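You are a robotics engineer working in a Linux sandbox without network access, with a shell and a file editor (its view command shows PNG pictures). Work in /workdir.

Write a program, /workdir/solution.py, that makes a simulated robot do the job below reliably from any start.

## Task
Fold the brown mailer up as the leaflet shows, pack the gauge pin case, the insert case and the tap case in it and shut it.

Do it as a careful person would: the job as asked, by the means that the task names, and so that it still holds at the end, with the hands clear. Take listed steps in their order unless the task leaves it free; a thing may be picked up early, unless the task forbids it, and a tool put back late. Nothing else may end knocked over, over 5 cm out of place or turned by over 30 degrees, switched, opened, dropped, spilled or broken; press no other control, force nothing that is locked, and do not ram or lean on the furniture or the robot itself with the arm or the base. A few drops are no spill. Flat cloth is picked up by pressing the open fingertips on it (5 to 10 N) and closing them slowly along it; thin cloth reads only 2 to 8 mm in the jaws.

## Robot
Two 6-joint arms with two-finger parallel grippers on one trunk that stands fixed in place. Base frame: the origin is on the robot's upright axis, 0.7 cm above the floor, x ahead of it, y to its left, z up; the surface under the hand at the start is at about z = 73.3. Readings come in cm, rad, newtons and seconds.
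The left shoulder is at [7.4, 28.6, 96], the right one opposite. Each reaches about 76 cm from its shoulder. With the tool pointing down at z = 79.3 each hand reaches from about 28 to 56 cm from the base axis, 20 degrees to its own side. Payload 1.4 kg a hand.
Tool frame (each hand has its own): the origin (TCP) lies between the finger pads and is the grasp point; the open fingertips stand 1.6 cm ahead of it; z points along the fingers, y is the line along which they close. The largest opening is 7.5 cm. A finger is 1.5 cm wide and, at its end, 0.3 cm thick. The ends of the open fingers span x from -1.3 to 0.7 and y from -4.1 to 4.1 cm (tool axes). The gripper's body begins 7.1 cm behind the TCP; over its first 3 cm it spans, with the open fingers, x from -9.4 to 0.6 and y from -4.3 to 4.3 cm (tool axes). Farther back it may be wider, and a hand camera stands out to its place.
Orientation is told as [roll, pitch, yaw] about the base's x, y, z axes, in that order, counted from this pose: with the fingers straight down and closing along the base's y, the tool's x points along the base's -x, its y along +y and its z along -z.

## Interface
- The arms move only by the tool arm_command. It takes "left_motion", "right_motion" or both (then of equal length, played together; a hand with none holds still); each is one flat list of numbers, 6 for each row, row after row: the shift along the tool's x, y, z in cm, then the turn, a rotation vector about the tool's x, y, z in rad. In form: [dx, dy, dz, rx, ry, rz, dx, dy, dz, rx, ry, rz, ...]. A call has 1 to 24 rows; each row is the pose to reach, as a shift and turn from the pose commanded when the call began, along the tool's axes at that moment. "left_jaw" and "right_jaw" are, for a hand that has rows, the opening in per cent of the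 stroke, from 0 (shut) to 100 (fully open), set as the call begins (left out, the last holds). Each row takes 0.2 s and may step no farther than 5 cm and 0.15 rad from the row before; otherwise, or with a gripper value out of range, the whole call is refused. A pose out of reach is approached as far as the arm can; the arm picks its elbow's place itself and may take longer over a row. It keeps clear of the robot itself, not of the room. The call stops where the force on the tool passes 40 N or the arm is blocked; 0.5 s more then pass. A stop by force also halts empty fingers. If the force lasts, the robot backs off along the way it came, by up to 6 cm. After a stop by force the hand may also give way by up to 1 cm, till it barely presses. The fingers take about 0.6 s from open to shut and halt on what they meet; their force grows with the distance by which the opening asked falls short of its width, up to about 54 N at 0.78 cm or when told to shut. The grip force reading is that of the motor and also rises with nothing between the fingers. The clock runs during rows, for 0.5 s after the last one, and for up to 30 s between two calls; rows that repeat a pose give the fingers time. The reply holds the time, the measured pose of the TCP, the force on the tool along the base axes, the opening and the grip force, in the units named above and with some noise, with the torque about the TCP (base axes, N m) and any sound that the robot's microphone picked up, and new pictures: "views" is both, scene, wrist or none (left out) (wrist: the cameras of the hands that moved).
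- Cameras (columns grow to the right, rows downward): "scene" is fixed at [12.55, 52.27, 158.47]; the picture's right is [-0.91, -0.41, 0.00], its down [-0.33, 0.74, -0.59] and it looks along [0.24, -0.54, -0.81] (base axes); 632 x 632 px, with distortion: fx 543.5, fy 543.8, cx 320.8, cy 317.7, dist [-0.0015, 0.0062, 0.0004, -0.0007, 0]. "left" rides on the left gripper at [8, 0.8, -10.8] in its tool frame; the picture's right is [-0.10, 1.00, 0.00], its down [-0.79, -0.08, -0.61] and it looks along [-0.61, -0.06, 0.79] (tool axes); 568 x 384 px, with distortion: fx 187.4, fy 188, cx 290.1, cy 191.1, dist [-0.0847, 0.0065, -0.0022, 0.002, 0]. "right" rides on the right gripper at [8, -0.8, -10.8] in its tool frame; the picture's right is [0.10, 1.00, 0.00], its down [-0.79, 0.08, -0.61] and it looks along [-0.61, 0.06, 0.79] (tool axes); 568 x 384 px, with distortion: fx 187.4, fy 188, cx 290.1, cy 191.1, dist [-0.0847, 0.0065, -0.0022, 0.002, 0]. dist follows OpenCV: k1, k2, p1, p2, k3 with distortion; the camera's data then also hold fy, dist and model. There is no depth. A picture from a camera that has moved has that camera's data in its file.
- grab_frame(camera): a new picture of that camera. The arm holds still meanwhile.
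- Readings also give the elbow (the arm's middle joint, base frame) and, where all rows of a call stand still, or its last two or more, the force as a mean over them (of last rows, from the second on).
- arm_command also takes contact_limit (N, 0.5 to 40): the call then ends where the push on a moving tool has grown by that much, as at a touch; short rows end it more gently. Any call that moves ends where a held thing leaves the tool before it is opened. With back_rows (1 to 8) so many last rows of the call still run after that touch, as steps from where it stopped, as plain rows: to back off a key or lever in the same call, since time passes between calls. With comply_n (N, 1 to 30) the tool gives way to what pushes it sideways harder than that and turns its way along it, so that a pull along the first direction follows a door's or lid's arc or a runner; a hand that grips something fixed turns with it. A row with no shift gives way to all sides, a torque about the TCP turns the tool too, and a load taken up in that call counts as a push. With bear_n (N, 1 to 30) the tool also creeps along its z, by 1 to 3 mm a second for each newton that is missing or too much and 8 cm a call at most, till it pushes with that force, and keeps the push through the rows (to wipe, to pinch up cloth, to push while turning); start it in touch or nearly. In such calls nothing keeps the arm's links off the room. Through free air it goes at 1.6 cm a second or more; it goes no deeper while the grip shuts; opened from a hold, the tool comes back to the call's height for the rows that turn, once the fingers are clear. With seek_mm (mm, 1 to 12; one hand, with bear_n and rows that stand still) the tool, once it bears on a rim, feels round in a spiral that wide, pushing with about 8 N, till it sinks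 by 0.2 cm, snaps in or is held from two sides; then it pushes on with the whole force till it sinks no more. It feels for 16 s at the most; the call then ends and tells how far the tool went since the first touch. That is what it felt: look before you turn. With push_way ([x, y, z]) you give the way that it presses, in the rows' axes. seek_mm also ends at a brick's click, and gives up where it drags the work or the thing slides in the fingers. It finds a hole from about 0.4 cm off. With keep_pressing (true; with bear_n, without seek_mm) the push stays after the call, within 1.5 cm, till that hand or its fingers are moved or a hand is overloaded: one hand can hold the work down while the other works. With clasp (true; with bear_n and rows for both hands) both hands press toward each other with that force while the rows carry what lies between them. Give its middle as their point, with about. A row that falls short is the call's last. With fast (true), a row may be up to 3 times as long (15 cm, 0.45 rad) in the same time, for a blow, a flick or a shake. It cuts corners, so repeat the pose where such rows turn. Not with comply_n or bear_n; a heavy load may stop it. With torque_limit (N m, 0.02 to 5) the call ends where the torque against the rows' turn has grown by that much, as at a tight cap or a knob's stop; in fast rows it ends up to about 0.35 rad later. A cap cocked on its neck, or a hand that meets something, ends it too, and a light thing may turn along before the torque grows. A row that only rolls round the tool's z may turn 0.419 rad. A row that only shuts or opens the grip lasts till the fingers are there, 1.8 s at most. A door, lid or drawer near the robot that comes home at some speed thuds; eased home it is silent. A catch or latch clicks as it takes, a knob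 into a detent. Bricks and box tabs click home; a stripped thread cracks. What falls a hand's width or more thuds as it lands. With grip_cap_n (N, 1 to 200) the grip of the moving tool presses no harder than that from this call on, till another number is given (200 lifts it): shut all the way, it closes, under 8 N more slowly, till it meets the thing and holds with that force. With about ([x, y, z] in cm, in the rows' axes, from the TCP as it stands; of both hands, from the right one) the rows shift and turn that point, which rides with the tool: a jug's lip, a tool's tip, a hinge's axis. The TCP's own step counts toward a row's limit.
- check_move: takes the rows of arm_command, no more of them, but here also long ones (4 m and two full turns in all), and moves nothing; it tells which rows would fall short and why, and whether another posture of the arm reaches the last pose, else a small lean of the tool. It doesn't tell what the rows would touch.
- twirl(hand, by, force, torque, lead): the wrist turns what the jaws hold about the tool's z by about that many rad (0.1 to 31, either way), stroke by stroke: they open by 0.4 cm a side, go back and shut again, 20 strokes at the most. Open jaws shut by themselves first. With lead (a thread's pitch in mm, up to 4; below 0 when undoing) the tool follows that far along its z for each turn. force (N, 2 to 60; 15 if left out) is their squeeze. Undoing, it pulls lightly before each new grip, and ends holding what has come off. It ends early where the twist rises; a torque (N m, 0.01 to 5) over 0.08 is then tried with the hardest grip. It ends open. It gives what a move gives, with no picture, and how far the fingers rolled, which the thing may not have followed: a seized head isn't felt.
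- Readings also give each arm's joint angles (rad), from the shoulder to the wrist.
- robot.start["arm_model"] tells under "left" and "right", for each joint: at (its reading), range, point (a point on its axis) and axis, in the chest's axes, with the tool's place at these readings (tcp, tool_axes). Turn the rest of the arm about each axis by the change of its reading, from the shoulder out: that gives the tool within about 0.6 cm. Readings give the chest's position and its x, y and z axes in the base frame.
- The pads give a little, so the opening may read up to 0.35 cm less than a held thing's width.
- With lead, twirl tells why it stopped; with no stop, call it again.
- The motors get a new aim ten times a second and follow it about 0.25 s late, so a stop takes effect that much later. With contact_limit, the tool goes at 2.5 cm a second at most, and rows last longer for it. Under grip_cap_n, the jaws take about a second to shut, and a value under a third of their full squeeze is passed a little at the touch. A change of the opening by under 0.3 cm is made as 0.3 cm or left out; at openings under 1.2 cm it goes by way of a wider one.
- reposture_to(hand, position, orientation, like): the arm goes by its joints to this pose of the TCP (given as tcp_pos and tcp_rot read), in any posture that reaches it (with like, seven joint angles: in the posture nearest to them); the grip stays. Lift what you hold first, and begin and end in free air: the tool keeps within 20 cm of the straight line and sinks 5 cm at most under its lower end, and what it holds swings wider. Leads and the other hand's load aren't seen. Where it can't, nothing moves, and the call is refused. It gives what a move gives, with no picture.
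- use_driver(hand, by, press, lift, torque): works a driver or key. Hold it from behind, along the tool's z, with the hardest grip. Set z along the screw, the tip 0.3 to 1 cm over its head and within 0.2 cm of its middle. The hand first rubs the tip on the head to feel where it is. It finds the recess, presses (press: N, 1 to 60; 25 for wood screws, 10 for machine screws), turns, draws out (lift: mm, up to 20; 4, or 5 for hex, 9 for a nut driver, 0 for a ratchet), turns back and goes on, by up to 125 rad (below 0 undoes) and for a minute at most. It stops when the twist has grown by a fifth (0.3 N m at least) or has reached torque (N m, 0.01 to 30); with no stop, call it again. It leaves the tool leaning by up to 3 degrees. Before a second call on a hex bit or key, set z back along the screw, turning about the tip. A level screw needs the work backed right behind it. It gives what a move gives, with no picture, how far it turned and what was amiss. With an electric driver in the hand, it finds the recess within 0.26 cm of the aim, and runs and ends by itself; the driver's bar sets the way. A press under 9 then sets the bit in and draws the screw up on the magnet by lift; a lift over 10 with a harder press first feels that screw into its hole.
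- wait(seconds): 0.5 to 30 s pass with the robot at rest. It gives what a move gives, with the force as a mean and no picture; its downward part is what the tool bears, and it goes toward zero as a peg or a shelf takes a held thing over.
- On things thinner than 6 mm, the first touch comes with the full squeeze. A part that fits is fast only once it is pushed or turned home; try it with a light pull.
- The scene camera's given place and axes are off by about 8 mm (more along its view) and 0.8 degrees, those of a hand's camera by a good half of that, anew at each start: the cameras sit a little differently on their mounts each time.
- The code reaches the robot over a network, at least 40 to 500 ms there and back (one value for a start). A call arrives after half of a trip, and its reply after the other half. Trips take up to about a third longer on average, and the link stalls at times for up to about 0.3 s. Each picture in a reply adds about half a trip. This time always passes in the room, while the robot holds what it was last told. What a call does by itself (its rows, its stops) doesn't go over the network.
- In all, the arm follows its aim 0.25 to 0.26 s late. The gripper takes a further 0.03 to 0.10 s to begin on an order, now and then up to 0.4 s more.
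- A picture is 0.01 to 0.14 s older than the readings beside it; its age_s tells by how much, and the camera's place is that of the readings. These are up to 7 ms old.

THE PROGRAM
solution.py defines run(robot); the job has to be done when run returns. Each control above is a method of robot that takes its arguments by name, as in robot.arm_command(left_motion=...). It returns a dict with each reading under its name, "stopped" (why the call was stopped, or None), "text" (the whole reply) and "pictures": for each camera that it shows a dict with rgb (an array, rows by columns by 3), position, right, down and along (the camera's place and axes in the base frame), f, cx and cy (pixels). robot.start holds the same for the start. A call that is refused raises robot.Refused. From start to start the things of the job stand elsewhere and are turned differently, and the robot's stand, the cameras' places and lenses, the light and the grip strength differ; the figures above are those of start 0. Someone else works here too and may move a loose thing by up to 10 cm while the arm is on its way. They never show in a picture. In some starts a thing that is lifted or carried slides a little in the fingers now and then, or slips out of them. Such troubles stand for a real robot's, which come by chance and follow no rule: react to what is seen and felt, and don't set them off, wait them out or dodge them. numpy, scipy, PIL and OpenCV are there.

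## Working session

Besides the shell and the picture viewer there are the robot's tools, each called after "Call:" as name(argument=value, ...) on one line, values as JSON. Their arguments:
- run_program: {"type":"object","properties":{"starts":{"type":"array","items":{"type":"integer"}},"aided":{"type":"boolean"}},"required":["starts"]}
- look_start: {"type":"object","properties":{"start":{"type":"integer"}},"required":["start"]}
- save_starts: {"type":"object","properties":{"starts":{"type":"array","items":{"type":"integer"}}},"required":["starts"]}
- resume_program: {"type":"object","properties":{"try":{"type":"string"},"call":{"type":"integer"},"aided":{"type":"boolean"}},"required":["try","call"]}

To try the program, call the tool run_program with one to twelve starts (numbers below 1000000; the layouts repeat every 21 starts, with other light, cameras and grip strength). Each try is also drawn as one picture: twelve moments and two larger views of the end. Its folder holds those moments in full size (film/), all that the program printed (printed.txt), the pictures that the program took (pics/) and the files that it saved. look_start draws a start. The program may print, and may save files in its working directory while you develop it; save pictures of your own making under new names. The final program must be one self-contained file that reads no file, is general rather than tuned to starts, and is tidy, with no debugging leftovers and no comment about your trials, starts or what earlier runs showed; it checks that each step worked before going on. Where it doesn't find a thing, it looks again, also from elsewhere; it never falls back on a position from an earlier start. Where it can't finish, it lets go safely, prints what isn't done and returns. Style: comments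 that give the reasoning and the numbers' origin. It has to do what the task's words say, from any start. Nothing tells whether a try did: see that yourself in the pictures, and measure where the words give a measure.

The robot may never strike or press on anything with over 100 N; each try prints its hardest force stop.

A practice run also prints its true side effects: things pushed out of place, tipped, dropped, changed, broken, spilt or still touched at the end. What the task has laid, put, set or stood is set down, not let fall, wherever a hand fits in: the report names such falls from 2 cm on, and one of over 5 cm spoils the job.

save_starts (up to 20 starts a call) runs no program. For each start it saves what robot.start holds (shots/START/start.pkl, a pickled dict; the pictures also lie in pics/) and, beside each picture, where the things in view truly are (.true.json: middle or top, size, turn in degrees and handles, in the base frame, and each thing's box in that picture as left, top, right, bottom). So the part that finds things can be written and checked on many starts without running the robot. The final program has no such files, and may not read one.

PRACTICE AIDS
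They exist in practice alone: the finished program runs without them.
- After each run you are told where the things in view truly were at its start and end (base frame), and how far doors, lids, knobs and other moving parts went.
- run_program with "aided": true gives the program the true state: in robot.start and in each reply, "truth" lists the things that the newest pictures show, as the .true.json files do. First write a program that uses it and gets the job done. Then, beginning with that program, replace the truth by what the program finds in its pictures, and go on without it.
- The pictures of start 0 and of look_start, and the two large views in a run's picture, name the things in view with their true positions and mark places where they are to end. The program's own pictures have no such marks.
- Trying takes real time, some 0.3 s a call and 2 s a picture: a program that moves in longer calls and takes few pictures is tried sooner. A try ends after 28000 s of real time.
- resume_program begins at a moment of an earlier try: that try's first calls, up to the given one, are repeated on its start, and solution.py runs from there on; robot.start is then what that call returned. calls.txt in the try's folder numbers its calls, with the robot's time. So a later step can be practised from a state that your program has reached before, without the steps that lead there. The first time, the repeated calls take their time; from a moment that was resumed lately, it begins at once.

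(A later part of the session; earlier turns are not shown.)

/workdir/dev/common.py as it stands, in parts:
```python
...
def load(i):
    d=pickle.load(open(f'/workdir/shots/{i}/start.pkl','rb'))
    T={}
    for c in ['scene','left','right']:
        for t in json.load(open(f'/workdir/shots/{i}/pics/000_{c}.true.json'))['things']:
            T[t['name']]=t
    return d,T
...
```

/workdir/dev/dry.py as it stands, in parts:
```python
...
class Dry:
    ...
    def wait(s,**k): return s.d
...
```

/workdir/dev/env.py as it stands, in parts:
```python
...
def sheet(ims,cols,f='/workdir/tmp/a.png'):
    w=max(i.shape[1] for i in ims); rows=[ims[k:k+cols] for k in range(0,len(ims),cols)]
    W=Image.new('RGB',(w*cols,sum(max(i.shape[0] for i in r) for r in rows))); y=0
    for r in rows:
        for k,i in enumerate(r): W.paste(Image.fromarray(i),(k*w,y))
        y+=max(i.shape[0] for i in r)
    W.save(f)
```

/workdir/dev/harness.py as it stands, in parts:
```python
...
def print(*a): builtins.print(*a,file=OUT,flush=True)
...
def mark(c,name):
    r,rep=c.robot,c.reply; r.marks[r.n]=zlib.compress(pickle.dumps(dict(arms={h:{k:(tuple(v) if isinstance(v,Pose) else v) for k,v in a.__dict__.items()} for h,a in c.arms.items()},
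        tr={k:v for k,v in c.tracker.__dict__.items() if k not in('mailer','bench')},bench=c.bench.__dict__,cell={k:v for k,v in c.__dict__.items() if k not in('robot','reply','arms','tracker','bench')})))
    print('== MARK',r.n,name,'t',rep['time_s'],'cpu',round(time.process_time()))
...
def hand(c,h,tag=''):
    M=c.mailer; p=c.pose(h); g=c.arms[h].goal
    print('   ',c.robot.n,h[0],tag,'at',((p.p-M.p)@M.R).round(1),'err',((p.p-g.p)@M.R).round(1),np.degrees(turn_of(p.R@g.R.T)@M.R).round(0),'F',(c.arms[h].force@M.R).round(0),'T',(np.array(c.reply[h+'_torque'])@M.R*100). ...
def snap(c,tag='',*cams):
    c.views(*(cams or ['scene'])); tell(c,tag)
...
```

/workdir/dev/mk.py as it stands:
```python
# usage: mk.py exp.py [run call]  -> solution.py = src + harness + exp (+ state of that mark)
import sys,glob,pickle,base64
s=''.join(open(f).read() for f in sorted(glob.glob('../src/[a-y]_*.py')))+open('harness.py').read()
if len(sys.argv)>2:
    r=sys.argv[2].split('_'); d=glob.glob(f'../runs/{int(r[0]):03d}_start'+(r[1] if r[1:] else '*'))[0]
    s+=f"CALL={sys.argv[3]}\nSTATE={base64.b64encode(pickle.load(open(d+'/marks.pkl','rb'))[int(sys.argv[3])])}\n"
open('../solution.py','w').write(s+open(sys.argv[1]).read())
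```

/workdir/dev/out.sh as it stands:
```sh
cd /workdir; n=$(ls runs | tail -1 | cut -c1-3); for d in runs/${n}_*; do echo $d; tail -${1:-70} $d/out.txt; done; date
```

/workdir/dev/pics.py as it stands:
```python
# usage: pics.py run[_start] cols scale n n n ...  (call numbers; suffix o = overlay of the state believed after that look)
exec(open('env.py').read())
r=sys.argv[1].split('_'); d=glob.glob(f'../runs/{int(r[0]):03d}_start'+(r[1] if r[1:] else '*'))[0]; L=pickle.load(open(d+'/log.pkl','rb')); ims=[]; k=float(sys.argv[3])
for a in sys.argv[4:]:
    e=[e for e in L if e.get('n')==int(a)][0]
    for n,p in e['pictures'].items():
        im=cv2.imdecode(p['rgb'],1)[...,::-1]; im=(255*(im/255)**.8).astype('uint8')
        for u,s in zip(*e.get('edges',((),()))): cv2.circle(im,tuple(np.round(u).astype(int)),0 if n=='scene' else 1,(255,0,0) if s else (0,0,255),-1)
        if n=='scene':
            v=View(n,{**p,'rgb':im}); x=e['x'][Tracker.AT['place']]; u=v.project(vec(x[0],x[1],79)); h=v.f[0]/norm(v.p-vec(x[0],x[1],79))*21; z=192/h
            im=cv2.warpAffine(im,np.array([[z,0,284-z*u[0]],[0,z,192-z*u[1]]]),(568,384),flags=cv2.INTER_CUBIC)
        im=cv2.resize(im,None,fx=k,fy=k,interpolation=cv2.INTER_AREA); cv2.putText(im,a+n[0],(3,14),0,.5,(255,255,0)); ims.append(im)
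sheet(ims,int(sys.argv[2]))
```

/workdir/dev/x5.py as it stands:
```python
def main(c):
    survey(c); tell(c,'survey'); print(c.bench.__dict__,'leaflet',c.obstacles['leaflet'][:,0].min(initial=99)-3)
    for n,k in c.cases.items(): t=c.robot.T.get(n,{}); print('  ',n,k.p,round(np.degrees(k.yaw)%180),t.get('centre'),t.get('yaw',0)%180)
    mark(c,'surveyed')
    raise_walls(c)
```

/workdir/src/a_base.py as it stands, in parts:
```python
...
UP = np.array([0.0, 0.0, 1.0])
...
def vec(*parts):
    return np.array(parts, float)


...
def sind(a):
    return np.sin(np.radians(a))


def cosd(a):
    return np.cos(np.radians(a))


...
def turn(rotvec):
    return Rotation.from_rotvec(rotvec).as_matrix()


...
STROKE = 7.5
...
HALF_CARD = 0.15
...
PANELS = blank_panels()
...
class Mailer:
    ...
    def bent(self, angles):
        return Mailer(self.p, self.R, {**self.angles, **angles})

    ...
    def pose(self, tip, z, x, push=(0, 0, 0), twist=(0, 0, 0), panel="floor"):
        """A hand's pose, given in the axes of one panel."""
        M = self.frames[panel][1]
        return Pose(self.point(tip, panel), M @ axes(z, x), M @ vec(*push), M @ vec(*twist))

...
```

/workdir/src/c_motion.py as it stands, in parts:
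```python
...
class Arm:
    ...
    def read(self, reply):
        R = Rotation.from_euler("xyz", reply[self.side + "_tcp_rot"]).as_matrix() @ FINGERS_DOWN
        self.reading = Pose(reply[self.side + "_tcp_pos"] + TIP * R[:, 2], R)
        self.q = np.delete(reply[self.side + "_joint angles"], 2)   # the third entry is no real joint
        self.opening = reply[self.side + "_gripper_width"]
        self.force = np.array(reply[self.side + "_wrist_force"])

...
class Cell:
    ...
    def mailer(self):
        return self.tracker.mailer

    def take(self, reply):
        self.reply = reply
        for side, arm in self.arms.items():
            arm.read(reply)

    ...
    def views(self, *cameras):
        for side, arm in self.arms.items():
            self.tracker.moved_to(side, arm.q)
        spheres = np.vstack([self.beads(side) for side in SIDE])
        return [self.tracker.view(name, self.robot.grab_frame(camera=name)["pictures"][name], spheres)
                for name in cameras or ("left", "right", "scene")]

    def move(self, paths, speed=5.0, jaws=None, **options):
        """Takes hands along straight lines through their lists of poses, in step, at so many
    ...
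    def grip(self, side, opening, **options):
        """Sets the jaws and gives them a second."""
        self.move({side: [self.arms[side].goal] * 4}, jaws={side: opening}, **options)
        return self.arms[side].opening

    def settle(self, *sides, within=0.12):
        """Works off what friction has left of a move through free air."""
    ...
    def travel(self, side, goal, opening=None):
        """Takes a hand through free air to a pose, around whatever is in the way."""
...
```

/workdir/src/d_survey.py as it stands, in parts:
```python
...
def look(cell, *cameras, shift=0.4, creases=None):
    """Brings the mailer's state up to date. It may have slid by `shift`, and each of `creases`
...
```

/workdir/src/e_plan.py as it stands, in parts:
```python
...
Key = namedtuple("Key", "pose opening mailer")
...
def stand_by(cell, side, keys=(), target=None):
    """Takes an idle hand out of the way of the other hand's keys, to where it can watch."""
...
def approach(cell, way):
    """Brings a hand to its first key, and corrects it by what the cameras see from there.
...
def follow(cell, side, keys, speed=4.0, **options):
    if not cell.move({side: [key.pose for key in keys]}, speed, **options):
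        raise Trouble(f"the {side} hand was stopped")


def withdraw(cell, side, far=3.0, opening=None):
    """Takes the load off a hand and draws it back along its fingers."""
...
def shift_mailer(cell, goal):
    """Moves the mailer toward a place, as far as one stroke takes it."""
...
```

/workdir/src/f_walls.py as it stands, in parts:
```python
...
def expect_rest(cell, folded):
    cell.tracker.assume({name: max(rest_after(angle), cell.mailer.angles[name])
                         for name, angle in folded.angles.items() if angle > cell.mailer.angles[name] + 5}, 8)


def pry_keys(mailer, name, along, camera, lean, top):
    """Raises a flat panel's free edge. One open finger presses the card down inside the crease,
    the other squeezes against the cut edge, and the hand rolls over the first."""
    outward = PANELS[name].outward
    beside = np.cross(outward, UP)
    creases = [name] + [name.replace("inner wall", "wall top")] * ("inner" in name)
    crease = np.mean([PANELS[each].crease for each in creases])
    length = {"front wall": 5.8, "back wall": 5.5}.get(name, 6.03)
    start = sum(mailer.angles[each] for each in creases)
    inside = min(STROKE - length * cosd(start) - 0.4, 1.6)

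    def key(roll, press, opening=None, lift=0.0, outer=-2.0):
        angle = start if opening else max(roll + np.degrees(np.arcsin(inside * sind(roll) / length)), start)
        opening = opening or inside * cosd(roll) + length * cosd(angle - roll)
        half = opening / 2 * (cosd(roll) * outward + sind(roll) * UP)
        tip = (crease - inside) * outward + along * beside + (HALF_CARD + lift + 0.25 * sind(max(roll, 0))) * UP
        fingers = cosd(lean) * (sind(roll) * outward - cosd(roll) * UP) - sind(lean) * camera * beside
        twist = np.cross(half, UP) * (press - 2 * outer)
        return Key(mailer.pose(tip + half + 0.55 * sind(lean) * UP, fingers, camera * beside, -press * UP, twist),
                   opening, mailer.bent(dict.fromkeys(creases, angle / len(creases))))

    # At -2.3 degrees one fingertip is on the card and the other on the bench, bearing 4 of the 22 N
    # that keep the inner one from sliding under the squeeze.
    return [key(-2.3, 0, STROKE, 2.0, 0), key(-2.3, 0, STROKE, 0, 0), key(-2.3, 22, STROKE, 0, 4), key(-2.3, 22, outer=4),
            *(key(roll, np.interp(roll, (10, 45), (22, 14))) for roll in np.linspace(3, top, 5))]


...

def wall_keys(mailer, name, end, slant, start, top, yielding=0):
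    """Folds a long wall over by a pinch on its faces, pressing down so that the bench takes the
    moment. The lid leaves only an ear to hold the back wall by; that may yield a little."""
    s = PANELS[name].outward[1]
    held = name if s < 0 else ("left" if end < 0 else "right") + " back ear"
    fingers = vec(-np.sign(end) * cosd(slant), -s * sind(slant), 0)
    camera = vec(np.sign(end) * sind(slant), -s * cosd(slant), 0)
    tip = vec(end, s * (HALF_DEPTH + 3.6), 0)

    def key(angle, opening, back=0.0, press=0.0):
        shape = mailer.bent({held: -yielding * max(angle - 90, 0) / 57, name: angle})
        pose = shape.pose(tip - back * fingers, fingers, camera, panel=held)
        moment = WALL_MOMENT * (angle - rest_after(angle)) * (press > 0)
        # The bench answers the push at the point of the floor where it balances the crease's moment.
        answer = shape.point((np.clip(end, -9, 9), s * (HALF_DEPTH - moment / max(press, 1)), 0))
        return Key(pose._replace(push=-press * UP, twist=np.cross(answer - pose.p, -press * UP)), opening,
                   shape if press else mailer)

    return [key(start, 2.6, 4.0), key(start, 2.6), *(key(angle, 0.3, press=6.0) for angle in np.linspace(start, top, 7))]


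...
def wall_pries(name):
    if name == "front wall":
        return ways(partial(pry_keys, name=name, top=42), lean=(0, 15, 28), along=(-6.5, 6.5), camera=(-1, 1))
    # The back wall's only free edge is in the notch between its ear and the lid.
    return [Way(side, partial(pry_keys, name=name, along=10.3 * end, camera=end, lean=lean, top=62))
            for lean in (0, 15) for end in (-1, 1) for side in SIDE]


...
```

```bash
cd /workdir/dev; sh out.sh 90
```

```text
runs/020_start14
  >> 21 survey [47.  -2.8 74.6] -109 | 46.9 -3.1 74.6 -109.0 0 
{'z': np.float64(74.49755142123747), 'edge': np.float64(32.0), 'slope': np.float64(0.10500000000000037), 'depth': 65.0} leaflet 81.0
   gauge pin case [ 40.28 -37.46  74.5 ] 146 [39.8, -37.7, 75.3] 148.0
   insert case [55.12 28.43 74.5 ] 16 [55.3, 27.9, 75.3] 14.0
== MARK 21 surveyed t 47.2 cpu 2
  drag [  47.01   -2.84 -108.83] [  48.     -4.   -127.51] goal [  48.     -4.   -127.51]
  >> 31 dragged 0.97 [47.7 -3.7 74.7] -124 | 47.6 -4.0 74.6 -125.0 0 
  pry right {'name': 'back wall', 'along': 10.3, 'camera': 1, 'lean': 0, 'top': 62}
    41 r hover at [10.3  7.5  2. ] err [ 0.  -0.1 -0. ] [-0. -0. -0.] F [-6.  5. -1.] T [-6. -3.  4.] w 7.51
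    42 r press at [10.5  7.3 -0.3] err [ 0.2 -0.3 -0.3] [ 0. -1.  0.] F [-3.  3. 24.] T [-59.   3.   0.] w 7.47
    43 r squeeze at [10.4  7.3 -0.2] err [ 0.1 -0.  -0.2] [ 0. -0. -0.] F [-5.  4. 20.] T [-82. -10.  -1.] w 7.36
    44 r half at [10.4  6.7  0.9] err [ 0.1 -0.4 -0.4] [-1.  0. -0.] F [-1.  0. 17.] T [-52.   1.   4.] w 6.14
    45 r top at [10.3  4.2  0.3] err [-0.  -1.  -2.8] [-5.  1.  1.] F [-1.  1. 10.] T [2. 0. 2.] w 0.0
  >> 46 top [47.7 -3.7 74.7] -124 | 47.9 -4.2 74.6 -124.0 0 BW=0/4
  >> 52 0.84 [48.  -3.7 74.7] -125 | 47.8 -3.9 75.0 -125.0 5 BW=0/6
== MARK 52 back wall t 105.3 cpu 5
  pry right {'name': 'back wall', 'along': 10.3, 'camera': 1, 'lean': 0, 'top': 62}
    62 r hover at [10.3  7.6  1.9] err [ 0.   0.1 -0.1] [ 0.  0. -0.] F [-6.  4. -3.] T [-0.  2.  6.] w 7.51
    63 r press at [10.5  7.5 -0.2] err [ 0.2 -0.  -0.2] [ 0. -0. -0.] F [-1. -1. 25.] T [-47.   9.  -1.] w 7.47
    64 r squeeze at [10.3  7.4 -0.1] err [ 0.   0.  -0.1] [1. 0. 0.] F [-4.  3. 18.] T [-81.  -2.  -2.] w 7.36
    65 r half at [10.3  6.8  1. ] err [ 0.  -0.4 -0.3] [-1.  1. -0.] F [-2.  3. 17.] T [-59.   6.   2.] w 6.44
    66 r top at [10.3  4.2  0.2] err [ 0.  -1.1 -2.8] [-5.  1.  1.] F [-1.  1.  9.] T [0. 1. 3.] w 0.0
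  >> 67 top [48.1 -3.9 74.7] -125 | 47.9 -4.1 74.6 -124.0 0 BW=-0/4
  >> 73 0.78 [48.2 -3.9 74.7] -125 | 47.8 -4.1 75.1 -125.0 6 BW=-1/6
== MARK 73 back wall t 146.1 cpu 6
  pry right {'name': 'back wall', 'along': 10.3, 'camera': 1, 'lean': 0, 'top': 62}
    82 r hover at [10.4  7.6  2. ] err [ 0.1  0.1 -0. ] [-0. -0. -0.] F [ 8. -4.  2.] T [ 4.  6. -8.] w 7.47
    83 r press at [10.4  7.4 -0.4] err [ 0.1 -0.1 -0.4] [-0. -0.  0.] F [ 4. -3. 24.] T [-9. 15. -5.] w 7.47
    84 r squeeze at [10.3  7.3 -0.2] err [-0.  -0.  -0.3] [0. 1. 0.] F [-3.  4. 18.] T [-66.  -8.   1.] w 7.1
    85 r half at [10.3  6.3  0.7] err [ 0.  -0.8 -0.6] [-1.  0. -0.] F [-1.  1. 13.] T [-25.   7.   6.] w 5.11
    86 r top at [10.4  4.3  0.1] err [ 0.1 -0.9 -3. ] [-5.  0.  1.] F [-0.  0. 10.] T [4. 0. 2.] w 0.0
  >> 87 top [48.2 -4.  74.7] -125 | 48.1 -4.4 74.6 -124.0 0 BW=-1/4
  >> 93 0.78 [48.5 -4.2 74.7] -124 | 48.1 -4.4 75.1 -124.0 5 BW=-1/6
== MARK 93 back wall t 185.8 cpu 6
  pry right {'name': 'back wall', 'along': 10.3, 'camera': 1, 'lean': 0, 'top': 62}
    103 r hover at [10.5  7.4  1.9] err [ 0.2 -0.1 -0.1] [-0. -0. -0.] F [-8.  5. -1.] T [4. 1. 0.] w 7.47
    104 r press at [10.7  7.2 -0.4] err [ 0.4 -0.4 -0.4] [-0. -1. -0.] F [-2. -2. 25.] T [27. 17.  6.] w 7.44
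    105 r squeeze at [10.6  7.2 -0.2] err [ 0.3 -0.2 -0.2] [ 0. -1. -0.] F [-5.  4. 19.] T [-63.   3.  -4.] w 7.33
    106 r half at [10.5  6.8  1. ] err [ 0.2 -0.4 -0.3] [-1.  0. -0.] F [-3.  3. 17.] T [-88.   3.   1.] w 6.96
    107 r top at [10.5  4.8  1.4] err [ 0.2 -0.4 -1.7] [-2.  0.  1.] F [-1.  0. 14.] T [-0.  2.  4.] w 2.7
  >> 108 top [48.4 -4.4 74.7] -124 | 47.4 -3.9 74.6 -123.0 0 BW=-0/10
  >> 114 0.92 [47.4 -3.6 74.7] -123 | 47.3 -3.9 74.6 -123.0 0 BW=10/10
== MARK 114 back wall t 227.0 cpu 7
Traceback (most recent call last):
  File "solution.py", line 1488, in run
    try: main(c); mark(c,'end')
         ~~~~^^^
  File "solution.py", line 1508, in main
    raise_walls(c)
    ~~~~~~~~~~~^^^
  File "solution.py", line 1442, in raise_walls
    start_wall(cell, "back wall")
    ~~~~~~~~~~^^^^^^^^^^^^^^^^^^^
  File "solution.py", line 1423, in start_wall
    raise Trouble(f"the {name} does not come off the bench")
<run_path>.Trouble: the back wall does not come off the bench

runs/020_start3
  >> 21 survey [41.6  1.1 74.3] -110 | 42.0 0.8 74.2 -110.0 0 
{'z': np.float64(74.1862160287295), 'edge': np.float64(30.5), 'slope': np.float64(0.06000000000000033), 'depth': 65.0} leaflet 76.0
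   gauge pin case [ 44.47 -24.32  74.19] 54 [44.8, -24.6, 74.9] 54.0
   insert case [55.03 46.17 74.19] 142 [55.7, 45.8, 74.9] 141.0
   tap case [ 60.63 -29.26  74.19] 25 [61.0, -29.6, 74.9] 25.0
== MARK 21 surveyed t 36.8 cpu 3
  drag [  41.62    1.09 -109.77] [  48.      0.   -142.51] goal [  48.      0.   -142.51]
  >> 31 dragged 0.96 [46.3 -0.8 74.3] -133 | 46.7 -1.2 74.2 -133.0 0 
  pry right {'name': 'back wall', 'along': 10.3, 'camera': 1, 'lean': 0, 'top': 62}
    42 r hover at [10.3  7.6  1.9] err [ 0.   0.  -0.1] [ 0. -0.  0.] F [ 7. -3.  0.] T [-3.  2. -5.] w 7.46
    43 r press at [10.2  7.7 -0.3] err [-0.1  0.1 -0.3] [1. 0. 0.] F [ 0. -1. 23.] T [-49.  -7. -10.] w 7.43
    44 r squeeze at [10.2  7.5 -0.3] err [-0.1  0.2 -0.3] [0. 0. 0.] F [-5.  3. 20.] T [-57. -16.   0.] w 7.03
    45 r half at [10.3  6.5  0.7] err [-0.  -0.7 -0.6] [-1.  1. -1.] F [-3.  1. 15.] T [-37.  -3.   2.] w 4.7
    46 r top at [10.2  4.2  0.2] err [-0.1 -1.  -2.8] [-5.  2. -1.] F [3. 1. 9.] T [ 2. -2.  8.] w 0.0
  >> 47 top [46.2 -0.9 74.3] -133 | 46.9 -1.5 74.2 -132.0 0 
  >> 53 0.94 [46.4 -1.1 74.3] -132 | 46.9 -1.5 74.2 -132.0 0 
== MARK 53 back wall t 83.2 cpu 5
  pry right {'name': 'back wall', 'along': 10.3, 'camera': 1, 'lean': 0, 'top': 62}
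    58 r hover at [10.2  7.5  2. ] err [-0.1 -0.1  0. ] [-0.  0.  0.] F [ 8. -4.  1.] T [ 2.  3. -4.] w 7.5
    59 r press at [10.1  7.6 -0.2] err [-0.2  0.  -0.2] [ 2. -0.  1.] F [ 1. -4. 22.] T [65.  6.  6.] w 7.46
    60 r squeeze at [10.   7.7 -0.1] err [-0.3  0.3 -0.1] [2. 0. 1.] F [-2. -1. 21.] T [-11.  13.   3.] w 6.26
    61 r half at [10.   6.4  0.6] err [-0.3 -0.7 -0.7] [-1.  1. -0.] F [-3.  0. 14.] T [-21.  -2.   8.] w 3.4
  >> 62 top [46.4 -1.2 74.3] -132 | 47.0 -1.5 74.2 -132.0 0 
  >> 68 0.94 [46.4 -1.1 74.3] -132 | 46.9 -1.4 74.2 -133.0 0 
== MARK 68 back wall t 100.0 cpu 5
  pry right {'name': 'back wall', 'along': 10.3, 'camera': 1, 'lean': 0, 'top': 62}
    77 r hover at [10.2  7.5  2.1] err [-0.1 -0.   0.1] [-0. -0.  0.] F [ 7. -4.  2.] T [ 8.  0. -2.] w 7.5
    78 r press at [10.3  7.6 -0.3] err [-0.   0.1 -0.3] [ 0. -0. -0.] F [-1. -0. 23.] T [-68.  -2.  -3.] w 7.5
    79 r squeeze at [10.2  7.4 -0.3] err [-0.1  0.1 -0.3] [ 0.  0. -0.] F [-4.  1. 20.] T [-37.  -4.   6.] w 7.2
    80 r half at [10.1  6.5  0.8] err [-0.2 -0.6 -0.5] [-2.  1. -0.] F [-4.  1. 17.] T [-53.  -6.   5.] w 5.84
    81 r top at [10.2  4.   0.1] err [-0.1 -1.2 -3. ] [-6.  1. -0.] F [ 2. -0. 10.] T [  0. -11.   4.] w 0.0
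  >> 82 top [46.4 -1.2 74.3] -132 | 47.1 -1.7 74.2 -132.0 0 
  >> 88 0.94 [46.5 -1.4 74.3] -132 | 47.1 -1.7 74.2 -132.0 0 
== MARK 88 back wall t 120.9 cpu 6
  pry right {'name': 'back wall', 'along': 10.3, 'camera': 1, 'lean': 0, 'top': 62}
    93 r hover at [10.4  7.6  2. ] err [ 0.1  0.1 -0. ] [ 0. -0. -0.] F [ 7. -4.  0.] T [ 4.  1. -8.] w 7.5
    94 r press at [10.3  7.7 -0.3] err [-0.   0.1 -0.3] [ 0. -0. -0.] F [-0. -0. 23.] T [-75.  -6. -10.] w 7.5
    95 r squeeze at [10.2  7.4 -0.2] err [-0.1  0.  -0.3] [0. 0. 0.] F [-3.  4. 21.] T [-72. -11.   4.] w 7.14
    96 r half at [10.2  6.4  0.7] err [-0.1 -0.7 -0.6] [-1.  1. -1.] F [-3.  1. 16.] T [-39.  -6.   5.] w 5.0
    97 r top at [10.2  4.1 -0. ] err [-0.1 -1.2 -3.1] [-6.  2. -0.] F [3. 0. 8.] T [ 3. -0. 10.] w 0.0
  >> 98 top [46.5 -1.4 74.3] -132 | 47.3 -2.0 74.2 -131.0 0 
  >> 104 0.93 [46.8 -1.7 74.3] -131 | 47.3 -2.0 74.2 -131.0 0 
== MARK 104 back wall t 141.5 cpu 6
Traceback (most recent call last):
  File "solution.py", line 1488, in run
    try: main(c); mark(c,'end')
         ~~~~^^^
  File "solution.py", line 1508, in main
    raise_walls(c)
    ~~~~~~~~~~~^^^
  File "solution.py", line 1442, in raise_walls
    start_wall(cell, "back wall")
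    ~~~~~~~~~~^^^^^^^^^^^^^^^^^^^
  File "solution.py", line 1423, in start_wall
    raise Trouble(f"the {name} does not come off the bench")
<run_path>.Trouble: the back wall does not come off the bench

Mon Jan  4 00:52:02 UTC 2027
```

```bash
cd /workdir/dev; python pics.py 20_14 3 0.9 38 46 52 100 108 114
```

```text
(no output)
```

View /workdir/tmp/a.png

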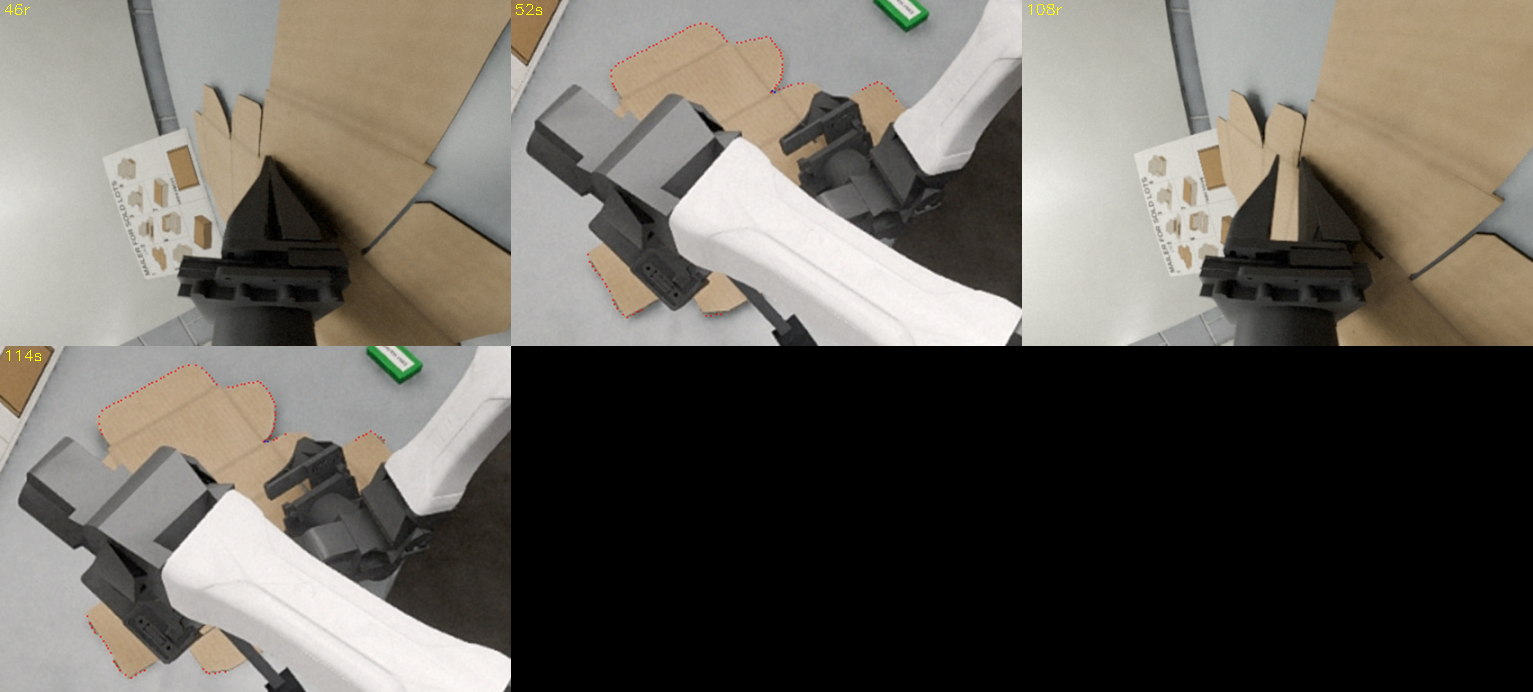

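```bash
cd /workdir/dev; python - <<'E'
f='../src/f_walls.py'; s=open(f).read()
i=s.index('    inside = min(STROKE'); j=s.index('def wall_keys')
s=s[:i]+'''    inside = 1.0
    wide = inside + length * cosd(start) + (0.4 if name == "back wall" else 0.5)

    def key(roll, press, opening=None, lift=0.0, outer=-2.5):
        angle = start if opening else max(roll + np.degrees(np.arcsin(inside * sind(roll) / length)), start)
        opening = opening or inside * cosd(roll) + length * cosd(angle - roll)
        half = opening / 2 * (cosd(roll) * outward + sind(roll) * UP)
        tip = (crease - inside) * outward + along * beside + (HALF_CARD + lift + 0.25 * sind(max(roll, 0))) * UP
        fingers = cosd(lean) * (sind(roll) * outward - cosd(roll) * UP) - sind(lean) * camera * beside
        twist = np.cross(half, UP) * (press - 2 * outer)
        return Key(mailer.pose(tip + half + 0.55 * sind(lean) * UP, fingers, camera * beside, -press * UP, twist),
                   opening, mailer.bent(dict.fromkeys(creases, angle / len(creases))))

    # At -2.3 degrees one fingertip is on the card and the other on the bench, bearing 4 of the 22 N
    # that keep the inner one from sliding under the squeeze.
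    return [key(-2.3, 0, wide, 2.0, 0), key(-2.3, 0, wide, 0, 0), key(-2.3, 22, wide, 0, 4), key(-2.3, 22, outer=4),
            *(key(roll, 22) for roll in np.linspace(3, top, 5))]


def pry(cell, way):
    side = way.side
    keys = approach(cell, way); hand(cell,side,'hover')
    follow(cell, side, keys[1:3]); hand(cell,side,'press'); snap(cell,'press',side)
    cell.grip(side, 0, grip_cap_n=14); hand(cell,side,'squeeze')
    follow(cell, side, keys[3:4] * 2); hand(cell,side,'squeeze'); snap(cell,'sq',side)
    follow(cell, side, keys[4:], 10); hand(cell,side,'top')
    snap(cell,'top',side)
    withdraw(cell, side, 3, STROKE)
    expect_rest(cell, keys[-1].mailer)


'''+s[j:]
s=s.replace('along=10.3 * end','along=10.8 * end')
open(f,'w').write(s)
E
python mk.py x5.py 20_3 21
```

```text
(no output)
```

Call:
resume_program(try="020_start3", call=21, aided=true)

```text
start 3: the program ran to its end; ended at 191 s after 117 calls; force stops 0; side effects: none; picture: runs/021_start3/film.png
truly, at the start (base frame, cm): brown mailer middle [42.0, 0.8, 74.2], turned -110.0 degrees; gauge pin case middle [44.8, -24.6, 74.9], turned -126.0 degrees; brown mailer inside top [42.4, 0.6, 74.4], turned -110.0 degrees; insert case middle [55.7, 45.8, 74.9], turned -39.0 degrees; tap case middle [61.0, -29.6, 74.9], turned -155.0 degrees; brown mailer front wall middle [34.2, 3.6, 74.2], turned to 0.0 degrees (shut 90.0, open 0.0); brown mailer left front ear middle [38.4, 14.7, 74.2], turned to -0.0 degrees (shut 90.0, open 0.0); brown mailer right front ear middle [30.3, -7.6, 74.2], turned to -0.0 degrees (shut 90.0, open 0.0); brown mailer left outer wall middle [46.4, 12.8, 74.2], turned to -0.0 degrees (shut 90.0, open 0.0); brown mailer left wall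 top middle [47.5, 15.8, 74.2], turned to 0.0 degrees (shut 90.0, open 0.0); brown mailer right outer wall middle [37.7, -11.2, 74.2], turned to -0.0 degrees (shut 90.0, open 0.0); brown mailer left inner wall middle [48.6, 18.8, 74.2], turned to 0.0 degrees (shut 90.0, open 0.0); brown mailer right wall top middle [36.6, -14.3, 74.2], turned to 0.0 degrees (shut 90.0, open 0.0); brown mailer back wall middle [49.8, -2.1, 74.2], turned to -0.0 degrees (shut 90.0, open 0.0); brown mailer right inner wall middle [35.5, -17.2, 74.2], turned to 0.0 degrees (shut 90.0, open 0.0); brown mailer left back ear middle [53.7, 9.1, 74.2], turned to 0.0 degrees (shut 90.0, open 0.0)
truly, at the end (base frame, cm): brown mailer middle [47.3, 1.1, 74.2], turned -130.0 degrees; gauge pin case middle [44.8, -24.6, 74.9], turned -126.0 degrees; brown mailer inside top [47.7, 0.8, 74.4], turned -130.0 degrees; insert case middle [55.7, 45.8, 74.9], turned -39.0 degrees; tap case middle [61.0, -29.6, 74.9], turned -155.0 degrees; brown mailer right outer wall middle [39.2, -8.7, 74.2], turned to -0.0 degrees (shut 90.0, open 0.0); brown mailer right wall top middle [37.1, -11.2, 74.2], turned to 1.2 degrees (shut 90.0, open 0.0); brown mailer right back ear middle [46.0, -13.3, 74.2], turned to 0.1 degrees (shut 90.0, open 0.0); brown mailer right inner wall middle [35.1, -13.7, 74.4], turned to 1.1 degrees (shut 90.0, open 0.0); brown mailer right front ear middle [33.5, -2.8, 74.2], turned to 0.1 degrees (shut 90.0, open 0.0); brown mailer back wall middle [53.7, -4.3, 74.2], turned to -0.0 degrees (shut 90.0, open 0.0); brown mailer front wall middle [41.0, 6.3, 74.2], turned to 0.1 degrees (shut 90.0, open 0.0); brown mailer right lid wing middle [53.1, -17.8, 74.3], turned to 0.5 degrees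 (shut 90.0, open 0.0); brown mailer lid middle [60.0, -9.5, 74.2], turned to 0.2 degrees (shut 90.0, open 0.0); brown mailer left back ear middle [61.2, 5.0, 74.2], turned to 0.1 degrees (shut 90.0, open 0.0); brown mailer left outer wall middle [55.5, 10.9, 74.2], turned to 0.1 degrees (shut 90.0, open 0.0)
truly, parts that move: brown mailer front wall turns from 90 (shut) to 0 (open) degrees: 0 at the start, 0 to 0.1 on the way, 0.1 at the end; brown mailer left front ear turns from 90 (shut) to 0 (open) degrees: -0 at the start, -0 to 0.1 on the way, 0.1 at the end; brown mailer right front ear turns from 90 (shut) to 0 (open) degrees: -0 at the start, -0 to 0.1 on the way, 0.1 at the end; brown mailer left outer wall turns from 90 (shut) to 0 (open) degrees: -0 at the start, -0 to 0.2 on the way, 0.1 at the end; brown mailer left wall top turns from 90 (shut) to 0 (open) degrees: 0 at the start, -0.1 to 0 on the way, 0 at the end; brown mailer right outer wall turns from 90 (shut) to 0 (open) degrees: -0 at the start, -7.7 to -0 on the way, -0 at the end; brown mailer left inner wall turns from 90 (shut) to 0 (open) degrees: 0 at the start, 0 to 0.1 on the way, 0.1 at the end; brown mailer right wall top turns from 90 (shut) to 0 (open) degrees: 0 at the start, 0 to 2.6 on the way, 1.2 at the end
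```

```bash
cd /workdir/dev; sh out.sh 90
```

```text
runs/021_start3
  >> 42 survey [41.5  1.1 74.3] -110 | 42.0 0.8 74.2 -110.0 0 
{'z': np.float64(74.1770168540439), 'edge': np.float64(30.5), 'slope': np.float64(0.06000000000000033), 'depth': 65.0} leaflet 76.0
   gauge pin case [ 44.33 -24.44  74.18] 54 [44.8, -24.6, 74.9] 54.0
   insert case [54.99 46.08 74.18] 141 [55.7, 45.8, 74.9] 141.0
   tap case [ 60.65 -29.34  74.18] 26 [61.0, -29.6, 74.9] 25.0
== MARK 42 surveyed t 71.5 cpu 2
  drag [  41.53    1.06 -109.76] [  48.      0.   -142.51] goal [  48.      0.   -142.51]
  >> 52 dragged 0.97 [47.2  1.  74.3] -133 | 47.6 0.6 74.2 -133.0 0 
  pry right {'name': 'back wall', 'along': 10.8, 'camera': 1, 'lean': 0, 'top': 62}
    62 r hover at [10.7  7.9  2.1] err [-0.1  0.   0. ] [ 0.  0. -0.] F [ 7. -4.  1.] T [ 9.  1. -0.] w 6.87
    63 r press at [11.1  7.9 -0.3] err [ 0.3  0.  -0.3] [ 0. -0.  0.] F [ 2. -3. 24.] T [-9.  7.  8.] w 6.85
  >> 64 press [47.1  0.9 74.3] -133 | 47.6 0.6 74.2 -133.0 0 
    65 r squeeze at [11.1  7.9 -0.3] err [ 0.3  0.  -0.3] [ 0. -1.  0.] F [ 3. -2. 24.] T [-33.   5.  -4.] w 6.55
    66 r squeeze at [11.   7.7 -0.2] err [ 0.2  0.  -0.2] [ 0. -0.  0.] F [-2.  1. 22.] T [-37.   6.   2.] w 6.55
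  >> 67 sq [47.1  0.9 74.3] -133 | 47.7 0.6 74.2 -133.0 0 
    68 r top at [10.9  4.8  1.3] err [ 0.1 -1.  -1.7] [-4. -1.  0.] F [ 0.  1. 21.] T [-10. -12.   3.] w 3.09
  >> 69 top [47.1  0.9 74.3] -133 | 47.7 0.5 74.2 -133.0 0 
  >> 75 0.94 [46.9  1.2 74.2] -131 | 47.5 0.9 74.2 -131.0 0 
== MARK 75 back wall t 114.9 cpu 5
  pry right {'name': 'back wall', 'along': 10.8, 'camera': 1, 'lean': 0, 'top': 62}
    81 r hover at [10.9  7.9  2. ] err [ 0.1  0.  -0. ] [ 0. -0. -0.] F [-1.  0.  1.] T [ 3. -3.  3.] w 6.91
    82 r press at [11.1  7.9 -0.4] err [ 0.3  0.  -0.4] [ 0. -1.  0.] F [ 0. -2. 23.] T [-48.   6.   4.] w 6.91
  >> 83 press [46.9  1.2 74.2] -131 | 47.5 0.9 74.2 -131.0 0 
    84 r squeeze at [11.   7.9 -0.3] err [ 0.2  0.  -0.3] [ 0. -1. -0.] F [ 1. -0. 25.] T [-52.   4.   0.] w 6.59
    85 r squeeze at [11.   7.6 -0.3] err [ 0.2 -0.  -0.3] [ 0. -0.  0.] F [-1.  0. 20.] T [-65.  -3.   5.] w 6.57
  >> 86 sq [46.9  1.2 74.2] -131 | 47.5 0.8 74.2 -131.0 0 
    87 r top at [11.   4.8  1.2] err [ 0.2 -0.9 -1.7] [-4. -1.  0.] F [ 1.  0. 22.] T [-14. -17.  -2.] w 3.32
  >> 88 top [46.9  1.2 74.2] -131 | 47.5 0.9 74.2 -131.0 0 
  >> 94 0.95 [46.6  1.4 74.2] -129 | 47.2 1.1 74.2 -130.0 0 
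== MARK 94 back wall t 140.2 cpu 5
  pry right {'name': 'back wall', 'along': 10.8, 'camera': 1, 'lean': 0, 'top': 62}
    104 r hover at [11.   7.8  1.9] err [ 0.2 -0.  -0.1] [-0. -0. -0.] F [ 2. -1.  1.] T [ 3. -7. -0.] w 6.91
    105 r press at [10.7  7.9 -0.3] err [-0.1  0.1 -0.3] [ 0.  0. -0.] F [ 2. -1. 23.] T [-72.  -6.   1.] w 6.91
  >> 106 press [46.6  1.3 74.2] -129 | 47.2 1.1 74.2 -130.0 0 
    107 r squeeze at [10.7  7.8 -0.3] err [-0.1 -0.1 -0.3] [-0.  0. -0.] F [-2. -0. 24.] T [-37.  -7.   1.] w 6.53
    108 r squeeze at [10.6  7.6 -0.2] err [-0.2 -0.  -0.2] [-0.  0.  0.] F [-3.  1. 20.] T [-59.   1.   4.] w 6.53
  >> 109 sq [46.6  1.3 74.2] -129 | 47.2 1.1 74.2 -130.0 0 
    110 r top at [10.7  4.6  0.8] err [-0.1 -1.2 -2.2] [-4.  1.  0.] F [ 1. -0. 19.] T [ -4. -16.   8.] w 2.23
  >> 111 top [46.6  1.3 74.2] -129 | 47.3 1.1 74.2 -130.0 0 
  >> 117 0.96 [46.7  1.4 74.2] -130 | 47.3 1.1 74.2 -130.0 0 
== MARK 117 back wall t 168.6 cpu 6
  pry right {'name': 'back wall', 'along': 10.8, 'camera': 1, 'lean': 0, 'top': 62}
    125 r hover at [10.8  7.9  2. ] err [ 0.   0.1 -0. ] [ 0. -0. -0.] F [-6.  3. -2.] T [ 4. -7.  4.] w 6.93
    126 r press at [10.8  7.9 -0.3] err [-0.   0.  -0.3] [ 0.  0. -0.] F [ 1. -0. 23.] T [-77. -14.   0.] w 6.91
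  >> 127 press [46.7  1.3 74.2] -129 | 47.3 1.1 74.2 -130.0 0 
    128 r squeeze at [10.8  7.8 -0.3] err [ 0.  -0.1 -0.3] [-0. -0. -0.] F [ 3. -2. 24.] T [-26.   3.   4.] w 6.64
    129 r squeeze at [10.7  7.6 -0.2] err [-0.1 -0.1 -0.2] [-0.  0.  0.] F [-4.  3. 21.] T [-67.  -8.  -1.] w 6.61
  >> 130 sq [46.7  1.3 74.2] -129 | 47.3 1.0 74.2 -130.0 0 
    131 r top at [10.7  4.7  1.1] err [-0.1 -1.  -1.9] [-4. -0.  1.] F [ 1. -1. 20.] T [ -6. -29.  -2.] w 2.75
  >> 132 top [46.7  1.3 74.2] -129 | 47.3 1.0 74.2 -130.0 0 
  >> 138 0.96 [46.7  1.3 74.1] -129 | 47.3 1.1 74.2 -130.0 0 
== MARK 138 back wall t 190.8 cpu 7
Traceback (most recent call last):
  File "solution.py", line 1488, in run
    try: main(c); mark(c,'end')
         ~~~~^^^
  File "solution.py", line 1510, in main
    raise_walls(c)
    ~~~~~~~~~~~^^^
  File "solution.py", line 1442, in raise_walls
    start_wall(cell, "back wall")
    ~~~~~~~~~~^^^^^^^^^^^^^^^^^^^
  File "solution.py", line 1423, in start_wall
    raise Trouble(f"the {name} does not come off the bench")
<run_path>.Trouble: the back wall does not come off the bench

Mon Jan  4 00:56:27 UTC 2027
```

```bash
cd /workdir/dev; cat > zoom.py <<'E'
# usage: zoom.py run cols n n n  (crop round the fingertips)
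exec(open('env.py').read())
r=sys.argv[1].split('_'); d=glob.glob(f'../runs/{int(r[0]):03d}_start'+(r[1] if r[1:] else '*'))[0]; L=pickle.load(open(d+'/log.pkl','rb')); ims=[]
for a in sys.argv[3:]:
    e=[e for e in L if e.get('n')==int(a)][0]
    for n,p in e['pictures'].items():
        im=cv2.imdecode(p['rgb'],1)[...,::-1]; im=(255*(im/255)**.7).astype('uint8')
        im=cv2.resize(im[130:260,195:385],None,fx=2.6,fy=2.6,interpolation=cv2.INTER_CUBIC); cv2.putText(im,a+n[0],(3,14),0,.5,(255,255,0)); ims.append(im)
sheet(ims,int(sys.argv[2]))
E
python zoom.py 21 3 64 67 69 83 86 88
```

```text
(no output)
```

View /workdir/tmp/a.png

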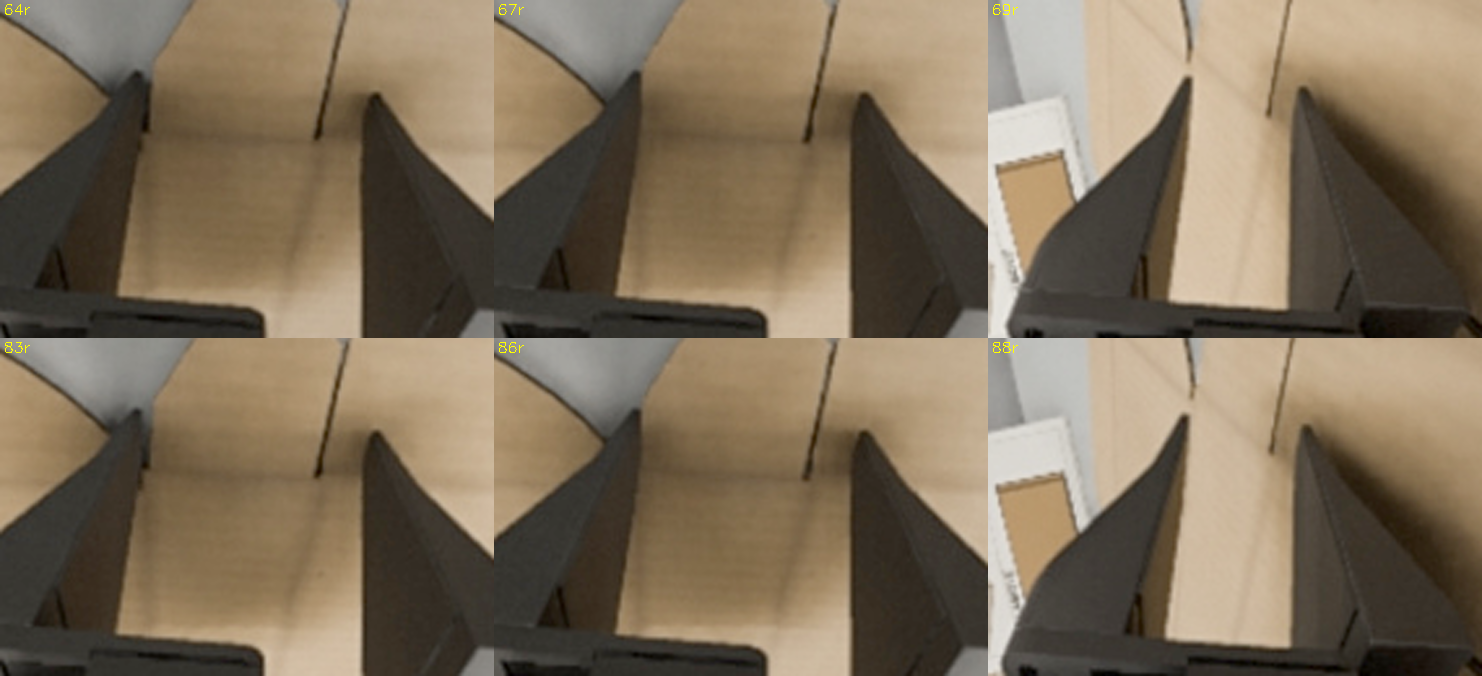

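```bash
cd /workdir/dev; cat > x6.py <<'E'
def trial(c,h,name,along,cam,S=14,yaw=0,lean=0,outer=4,press=22,inside=0.6,top=14):
    out=PANELS[name].outward; bes=np.cross(out,UP); L={"front wall":5.8,"back wall":5.55}[name]; wide=inside+L+.4
    def key(roll,pr,op,lift=0,o=0):
        half=op/2*(cosd(roll)*out+sind(roll)*UP); Y=turn(np.radians(yaw)*UP)
        tip=(5.4-inside)*out+along*bes+(HALF_CARD+lift+.25*sind(max(roll,0)))*UP
        f=cosd(lean)*(sind(roll)*out-cosd(roll)*UP)-sind(lean)*cam*bes
        return c.mailer.pose(tip+2*half-Y@half+.55*abs(sind(lean))*UP,Y@f,Y@(cam*bes),-pr*UP,np.cross(half,UP)*(pr-2*o))
    c.travel(h,key(-2.3,0,wide,1.5),wide); look(c,h,shift=.8); c.move({h:[key(-2.3,0,wide,1)]}); c.settle(h)
    c.move({h:[key(-2.3,0,wide),key(-2.3,press,wide,0,outer)]})
    w=c.grip(h,0,grip_cap_n=S); T=(np.array(c.reply[h+'_torque'])@c.mailer.R*100)[0]
    c.move({h:[key(-2.3,press,wide-.4,0,outer),key(3,press,wide-.4,0,-2),key(top,press,wide-.4,0,-2.5)]},8)
    A=[]
    for k in range(3):
        c.views(h); A+=[c.robot.T[name]['now']]; 
        if A[-1]<5: break
        if k<2: c.take(c.robot.wait(seconds=2))
    print(name,dict(S=S,yaw=yaw,lean=lean,outer=outer,press=press),'w',w,'T',round(T),'->',A,c.arms[h].opening,c.reply[h+'_grasp_force'])
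    c.move({h:[key(top,0,wide),key(0,0,wide,1.5)]},10,jaws={h:wide})
def main(c):
    shift_mailer(c,vec(45,-3,np.radians(-115))); stand_by(c,'left'); mark(c,'placed')
    for name,al,cam in (('front wall',-6.5,-1),('back wall',10.8,1)):
        for k in ({},dict(S=8),dict(S=24,press=28),dict(yaw=-8),dict(yaw=8),dict(lean=10),dict(lean=-10),dict(outer=10)):
            try: trial(c,'right',name,al,cam,**k)
            except Trouble as e: print(e)
E
python mk.py x6.py 20_3 21
```

```text
(no output)
```

Call:
resume_program(try="020_start3", call=21, aided=true)

```text
start 3: the program ran to its end; ended at 389 s after 221 calls; force stops 0; side effects: none; picture: runs/022_start3/film.png
truly, at the start (base frame, cm): brown mailer middle [42.0, 0.8, 74.2], turned -110.0 degrees; gauge pin case middle [44.8, -24.6, 74.9], turned -126.0 degrees; brown mailer inside top [42.4, 0.6, 74.4], turned -110.0 degrees; insert case middle [55.7, 45.8, 74.9], turned -39.0 degrees; tap case middle [61.0, -29.6, 74.9], turned -155.0 degrees; brown mailer front wall middle [34.2, 3.6, 74.2], turned to 0.0 degrees (shut 90.0, open 0.0); brown mailer left front ear middle [38.4, 14.7, 74.2], turned to -0.0 degrees (shut 90.0, open 0.0); brown mailer right front ear middle [30.3, -7.6, 74.2], turned to -0.0 degrees (shut 90.0, open 0.0); brown mailer left outer wall middle [46.4, 12.8, 74.2], turned to -0.0 degrees (shut 90.0, open 0.0); brown mailer left wall top middle [47.5, 15.8, 74.2], turned to 0.0 degrees (shut 90.0, open 0.0); brown mailer right outer wall middle [37.7, -11.2, 74.2], turned to -0.0 degrees (shut 90.0, open 0.0); brown mailer left inner wall middle [48.6, 18.8, 74.2], turned to 0.0 degrees (shut 90.0, open 0.0); brown mailer right wall top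 middle [36.6, -14.3, 74.2], turned to 0.0 degrees (shut 90.0, open 0.0); brown mailer back wall middle [49.8, -2.1, 74.2], turned to -0.0 degrees (shut 90.0, open 0.0); brown mailer right inner wall middle [35.5, -17.2, 74.2], turned to 0.0 degrees (shut 90.0, open 0.0); brown mailer left back ear middle [53.7, 9.1, 74.2], turned to 0.0 degrees (shut 90.0, open 0.0)
truly, at the end (base frame, cm): brown mailer middle [44.5, -2.3, 74.4], turned -115.0 degrees; gauge pin case middle [44.8, -24.6, 74.9], turned -126.0 degrees; brown mailer inside top [44.9, -2.5, 74.6], turned -115.0 degrees; insert case middle [55.7, 45.8, 74.9], turned -39.0 degrees; tap case middle [61.0, -29.6, 74.9], turned -155.0 degrees; brown mailer right back ear middle [47.0, -16.5, 74.4], turned to 3.8 degrees (shut 90.0, open 0.0); brown mailer right lid wing middle [55.0, -19.0, 74.3], turned to 1.1 degrees (shut 90.0, open 0.0); brown mailer right outer wall middle [39.2, -13.9, 74.4], turned to -0.0 degrees (shut 90.0, open 0.0); brown mailer right wall top middle [37.9, -16.8, 74.4], turned to 0.2 degrees (shut 90.0, open 0.0); brown mailer back wall middle [52.1, -5.8, 74.3], turned to 2.8 degrees (shut 90.0, open 0.0); brown mailer right inner wall middle [36.5, -19.7, 74.4], turned to 0.1 degrees (shut 90.0, open 0.0); brown mailer lid middle [59.5, -9.1, 74.3], turned to -1.2 degrees (shut 90.0, open 0.0); brown mailer right front ear middle [32.2, -9.7, 75.3], turned to 0.0 degrees (shut 90.0, open 0.0); brown mailer tuck flap middle [66.5, -12.4, 74.2], turned to 0.1 degrees (shut 90.0, open 0.0); brown mailer front wall middle [37.1, 1.1, 75.3], turned to 12.3 degrees (shut 90.0, open 0.0); brown mailer left back ear middle [56.9, 5.1, 74.3], turned to -0.0 degrees (shut 90.0, open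 0.0)
truly, parts that move: brown mailer front wall turns from 90 (shut) to 0 (open) degrees: 0 at the start, 0 to 29.2 on the way, 12.3 at the end; brown mailer left front ear turns from 90 (shut) to 0 (open) degrees: -0 at the start, -0 to -0 on the way, 0 at the end; brown mailer right front ear turns from 90 (shut) to 0 (open) degrees: -0 at the start, -0 to -0 on the way, 0 at the end; brown mailer left outer wall turns from 90 (shut) to 0 (open) degrees: -0 at the start, -0 to 0.2 on the way, 0.2 at the end; brown mailer left wall top turns from 90 (shut) to 0 (open) degrees: 0 at the start, -0.1 to 0 on the way, -0 at the end; brown mailer right outer wall turns from 90 (shut) to 0 (open) degrees: -0 at the start, -0 to 0.2 on the way, -0 at the end; brown mailer left inner wall turns from 90 (shut) to 0 (open) degrees: 0 at the start, 0 to 0 on the way, 0 at the end; brown mailer right wall top turns from 90 (shut) to 0 (open) degrees: 0 at the start, 0 to 0.2 on the way, 0.2 at the end
```

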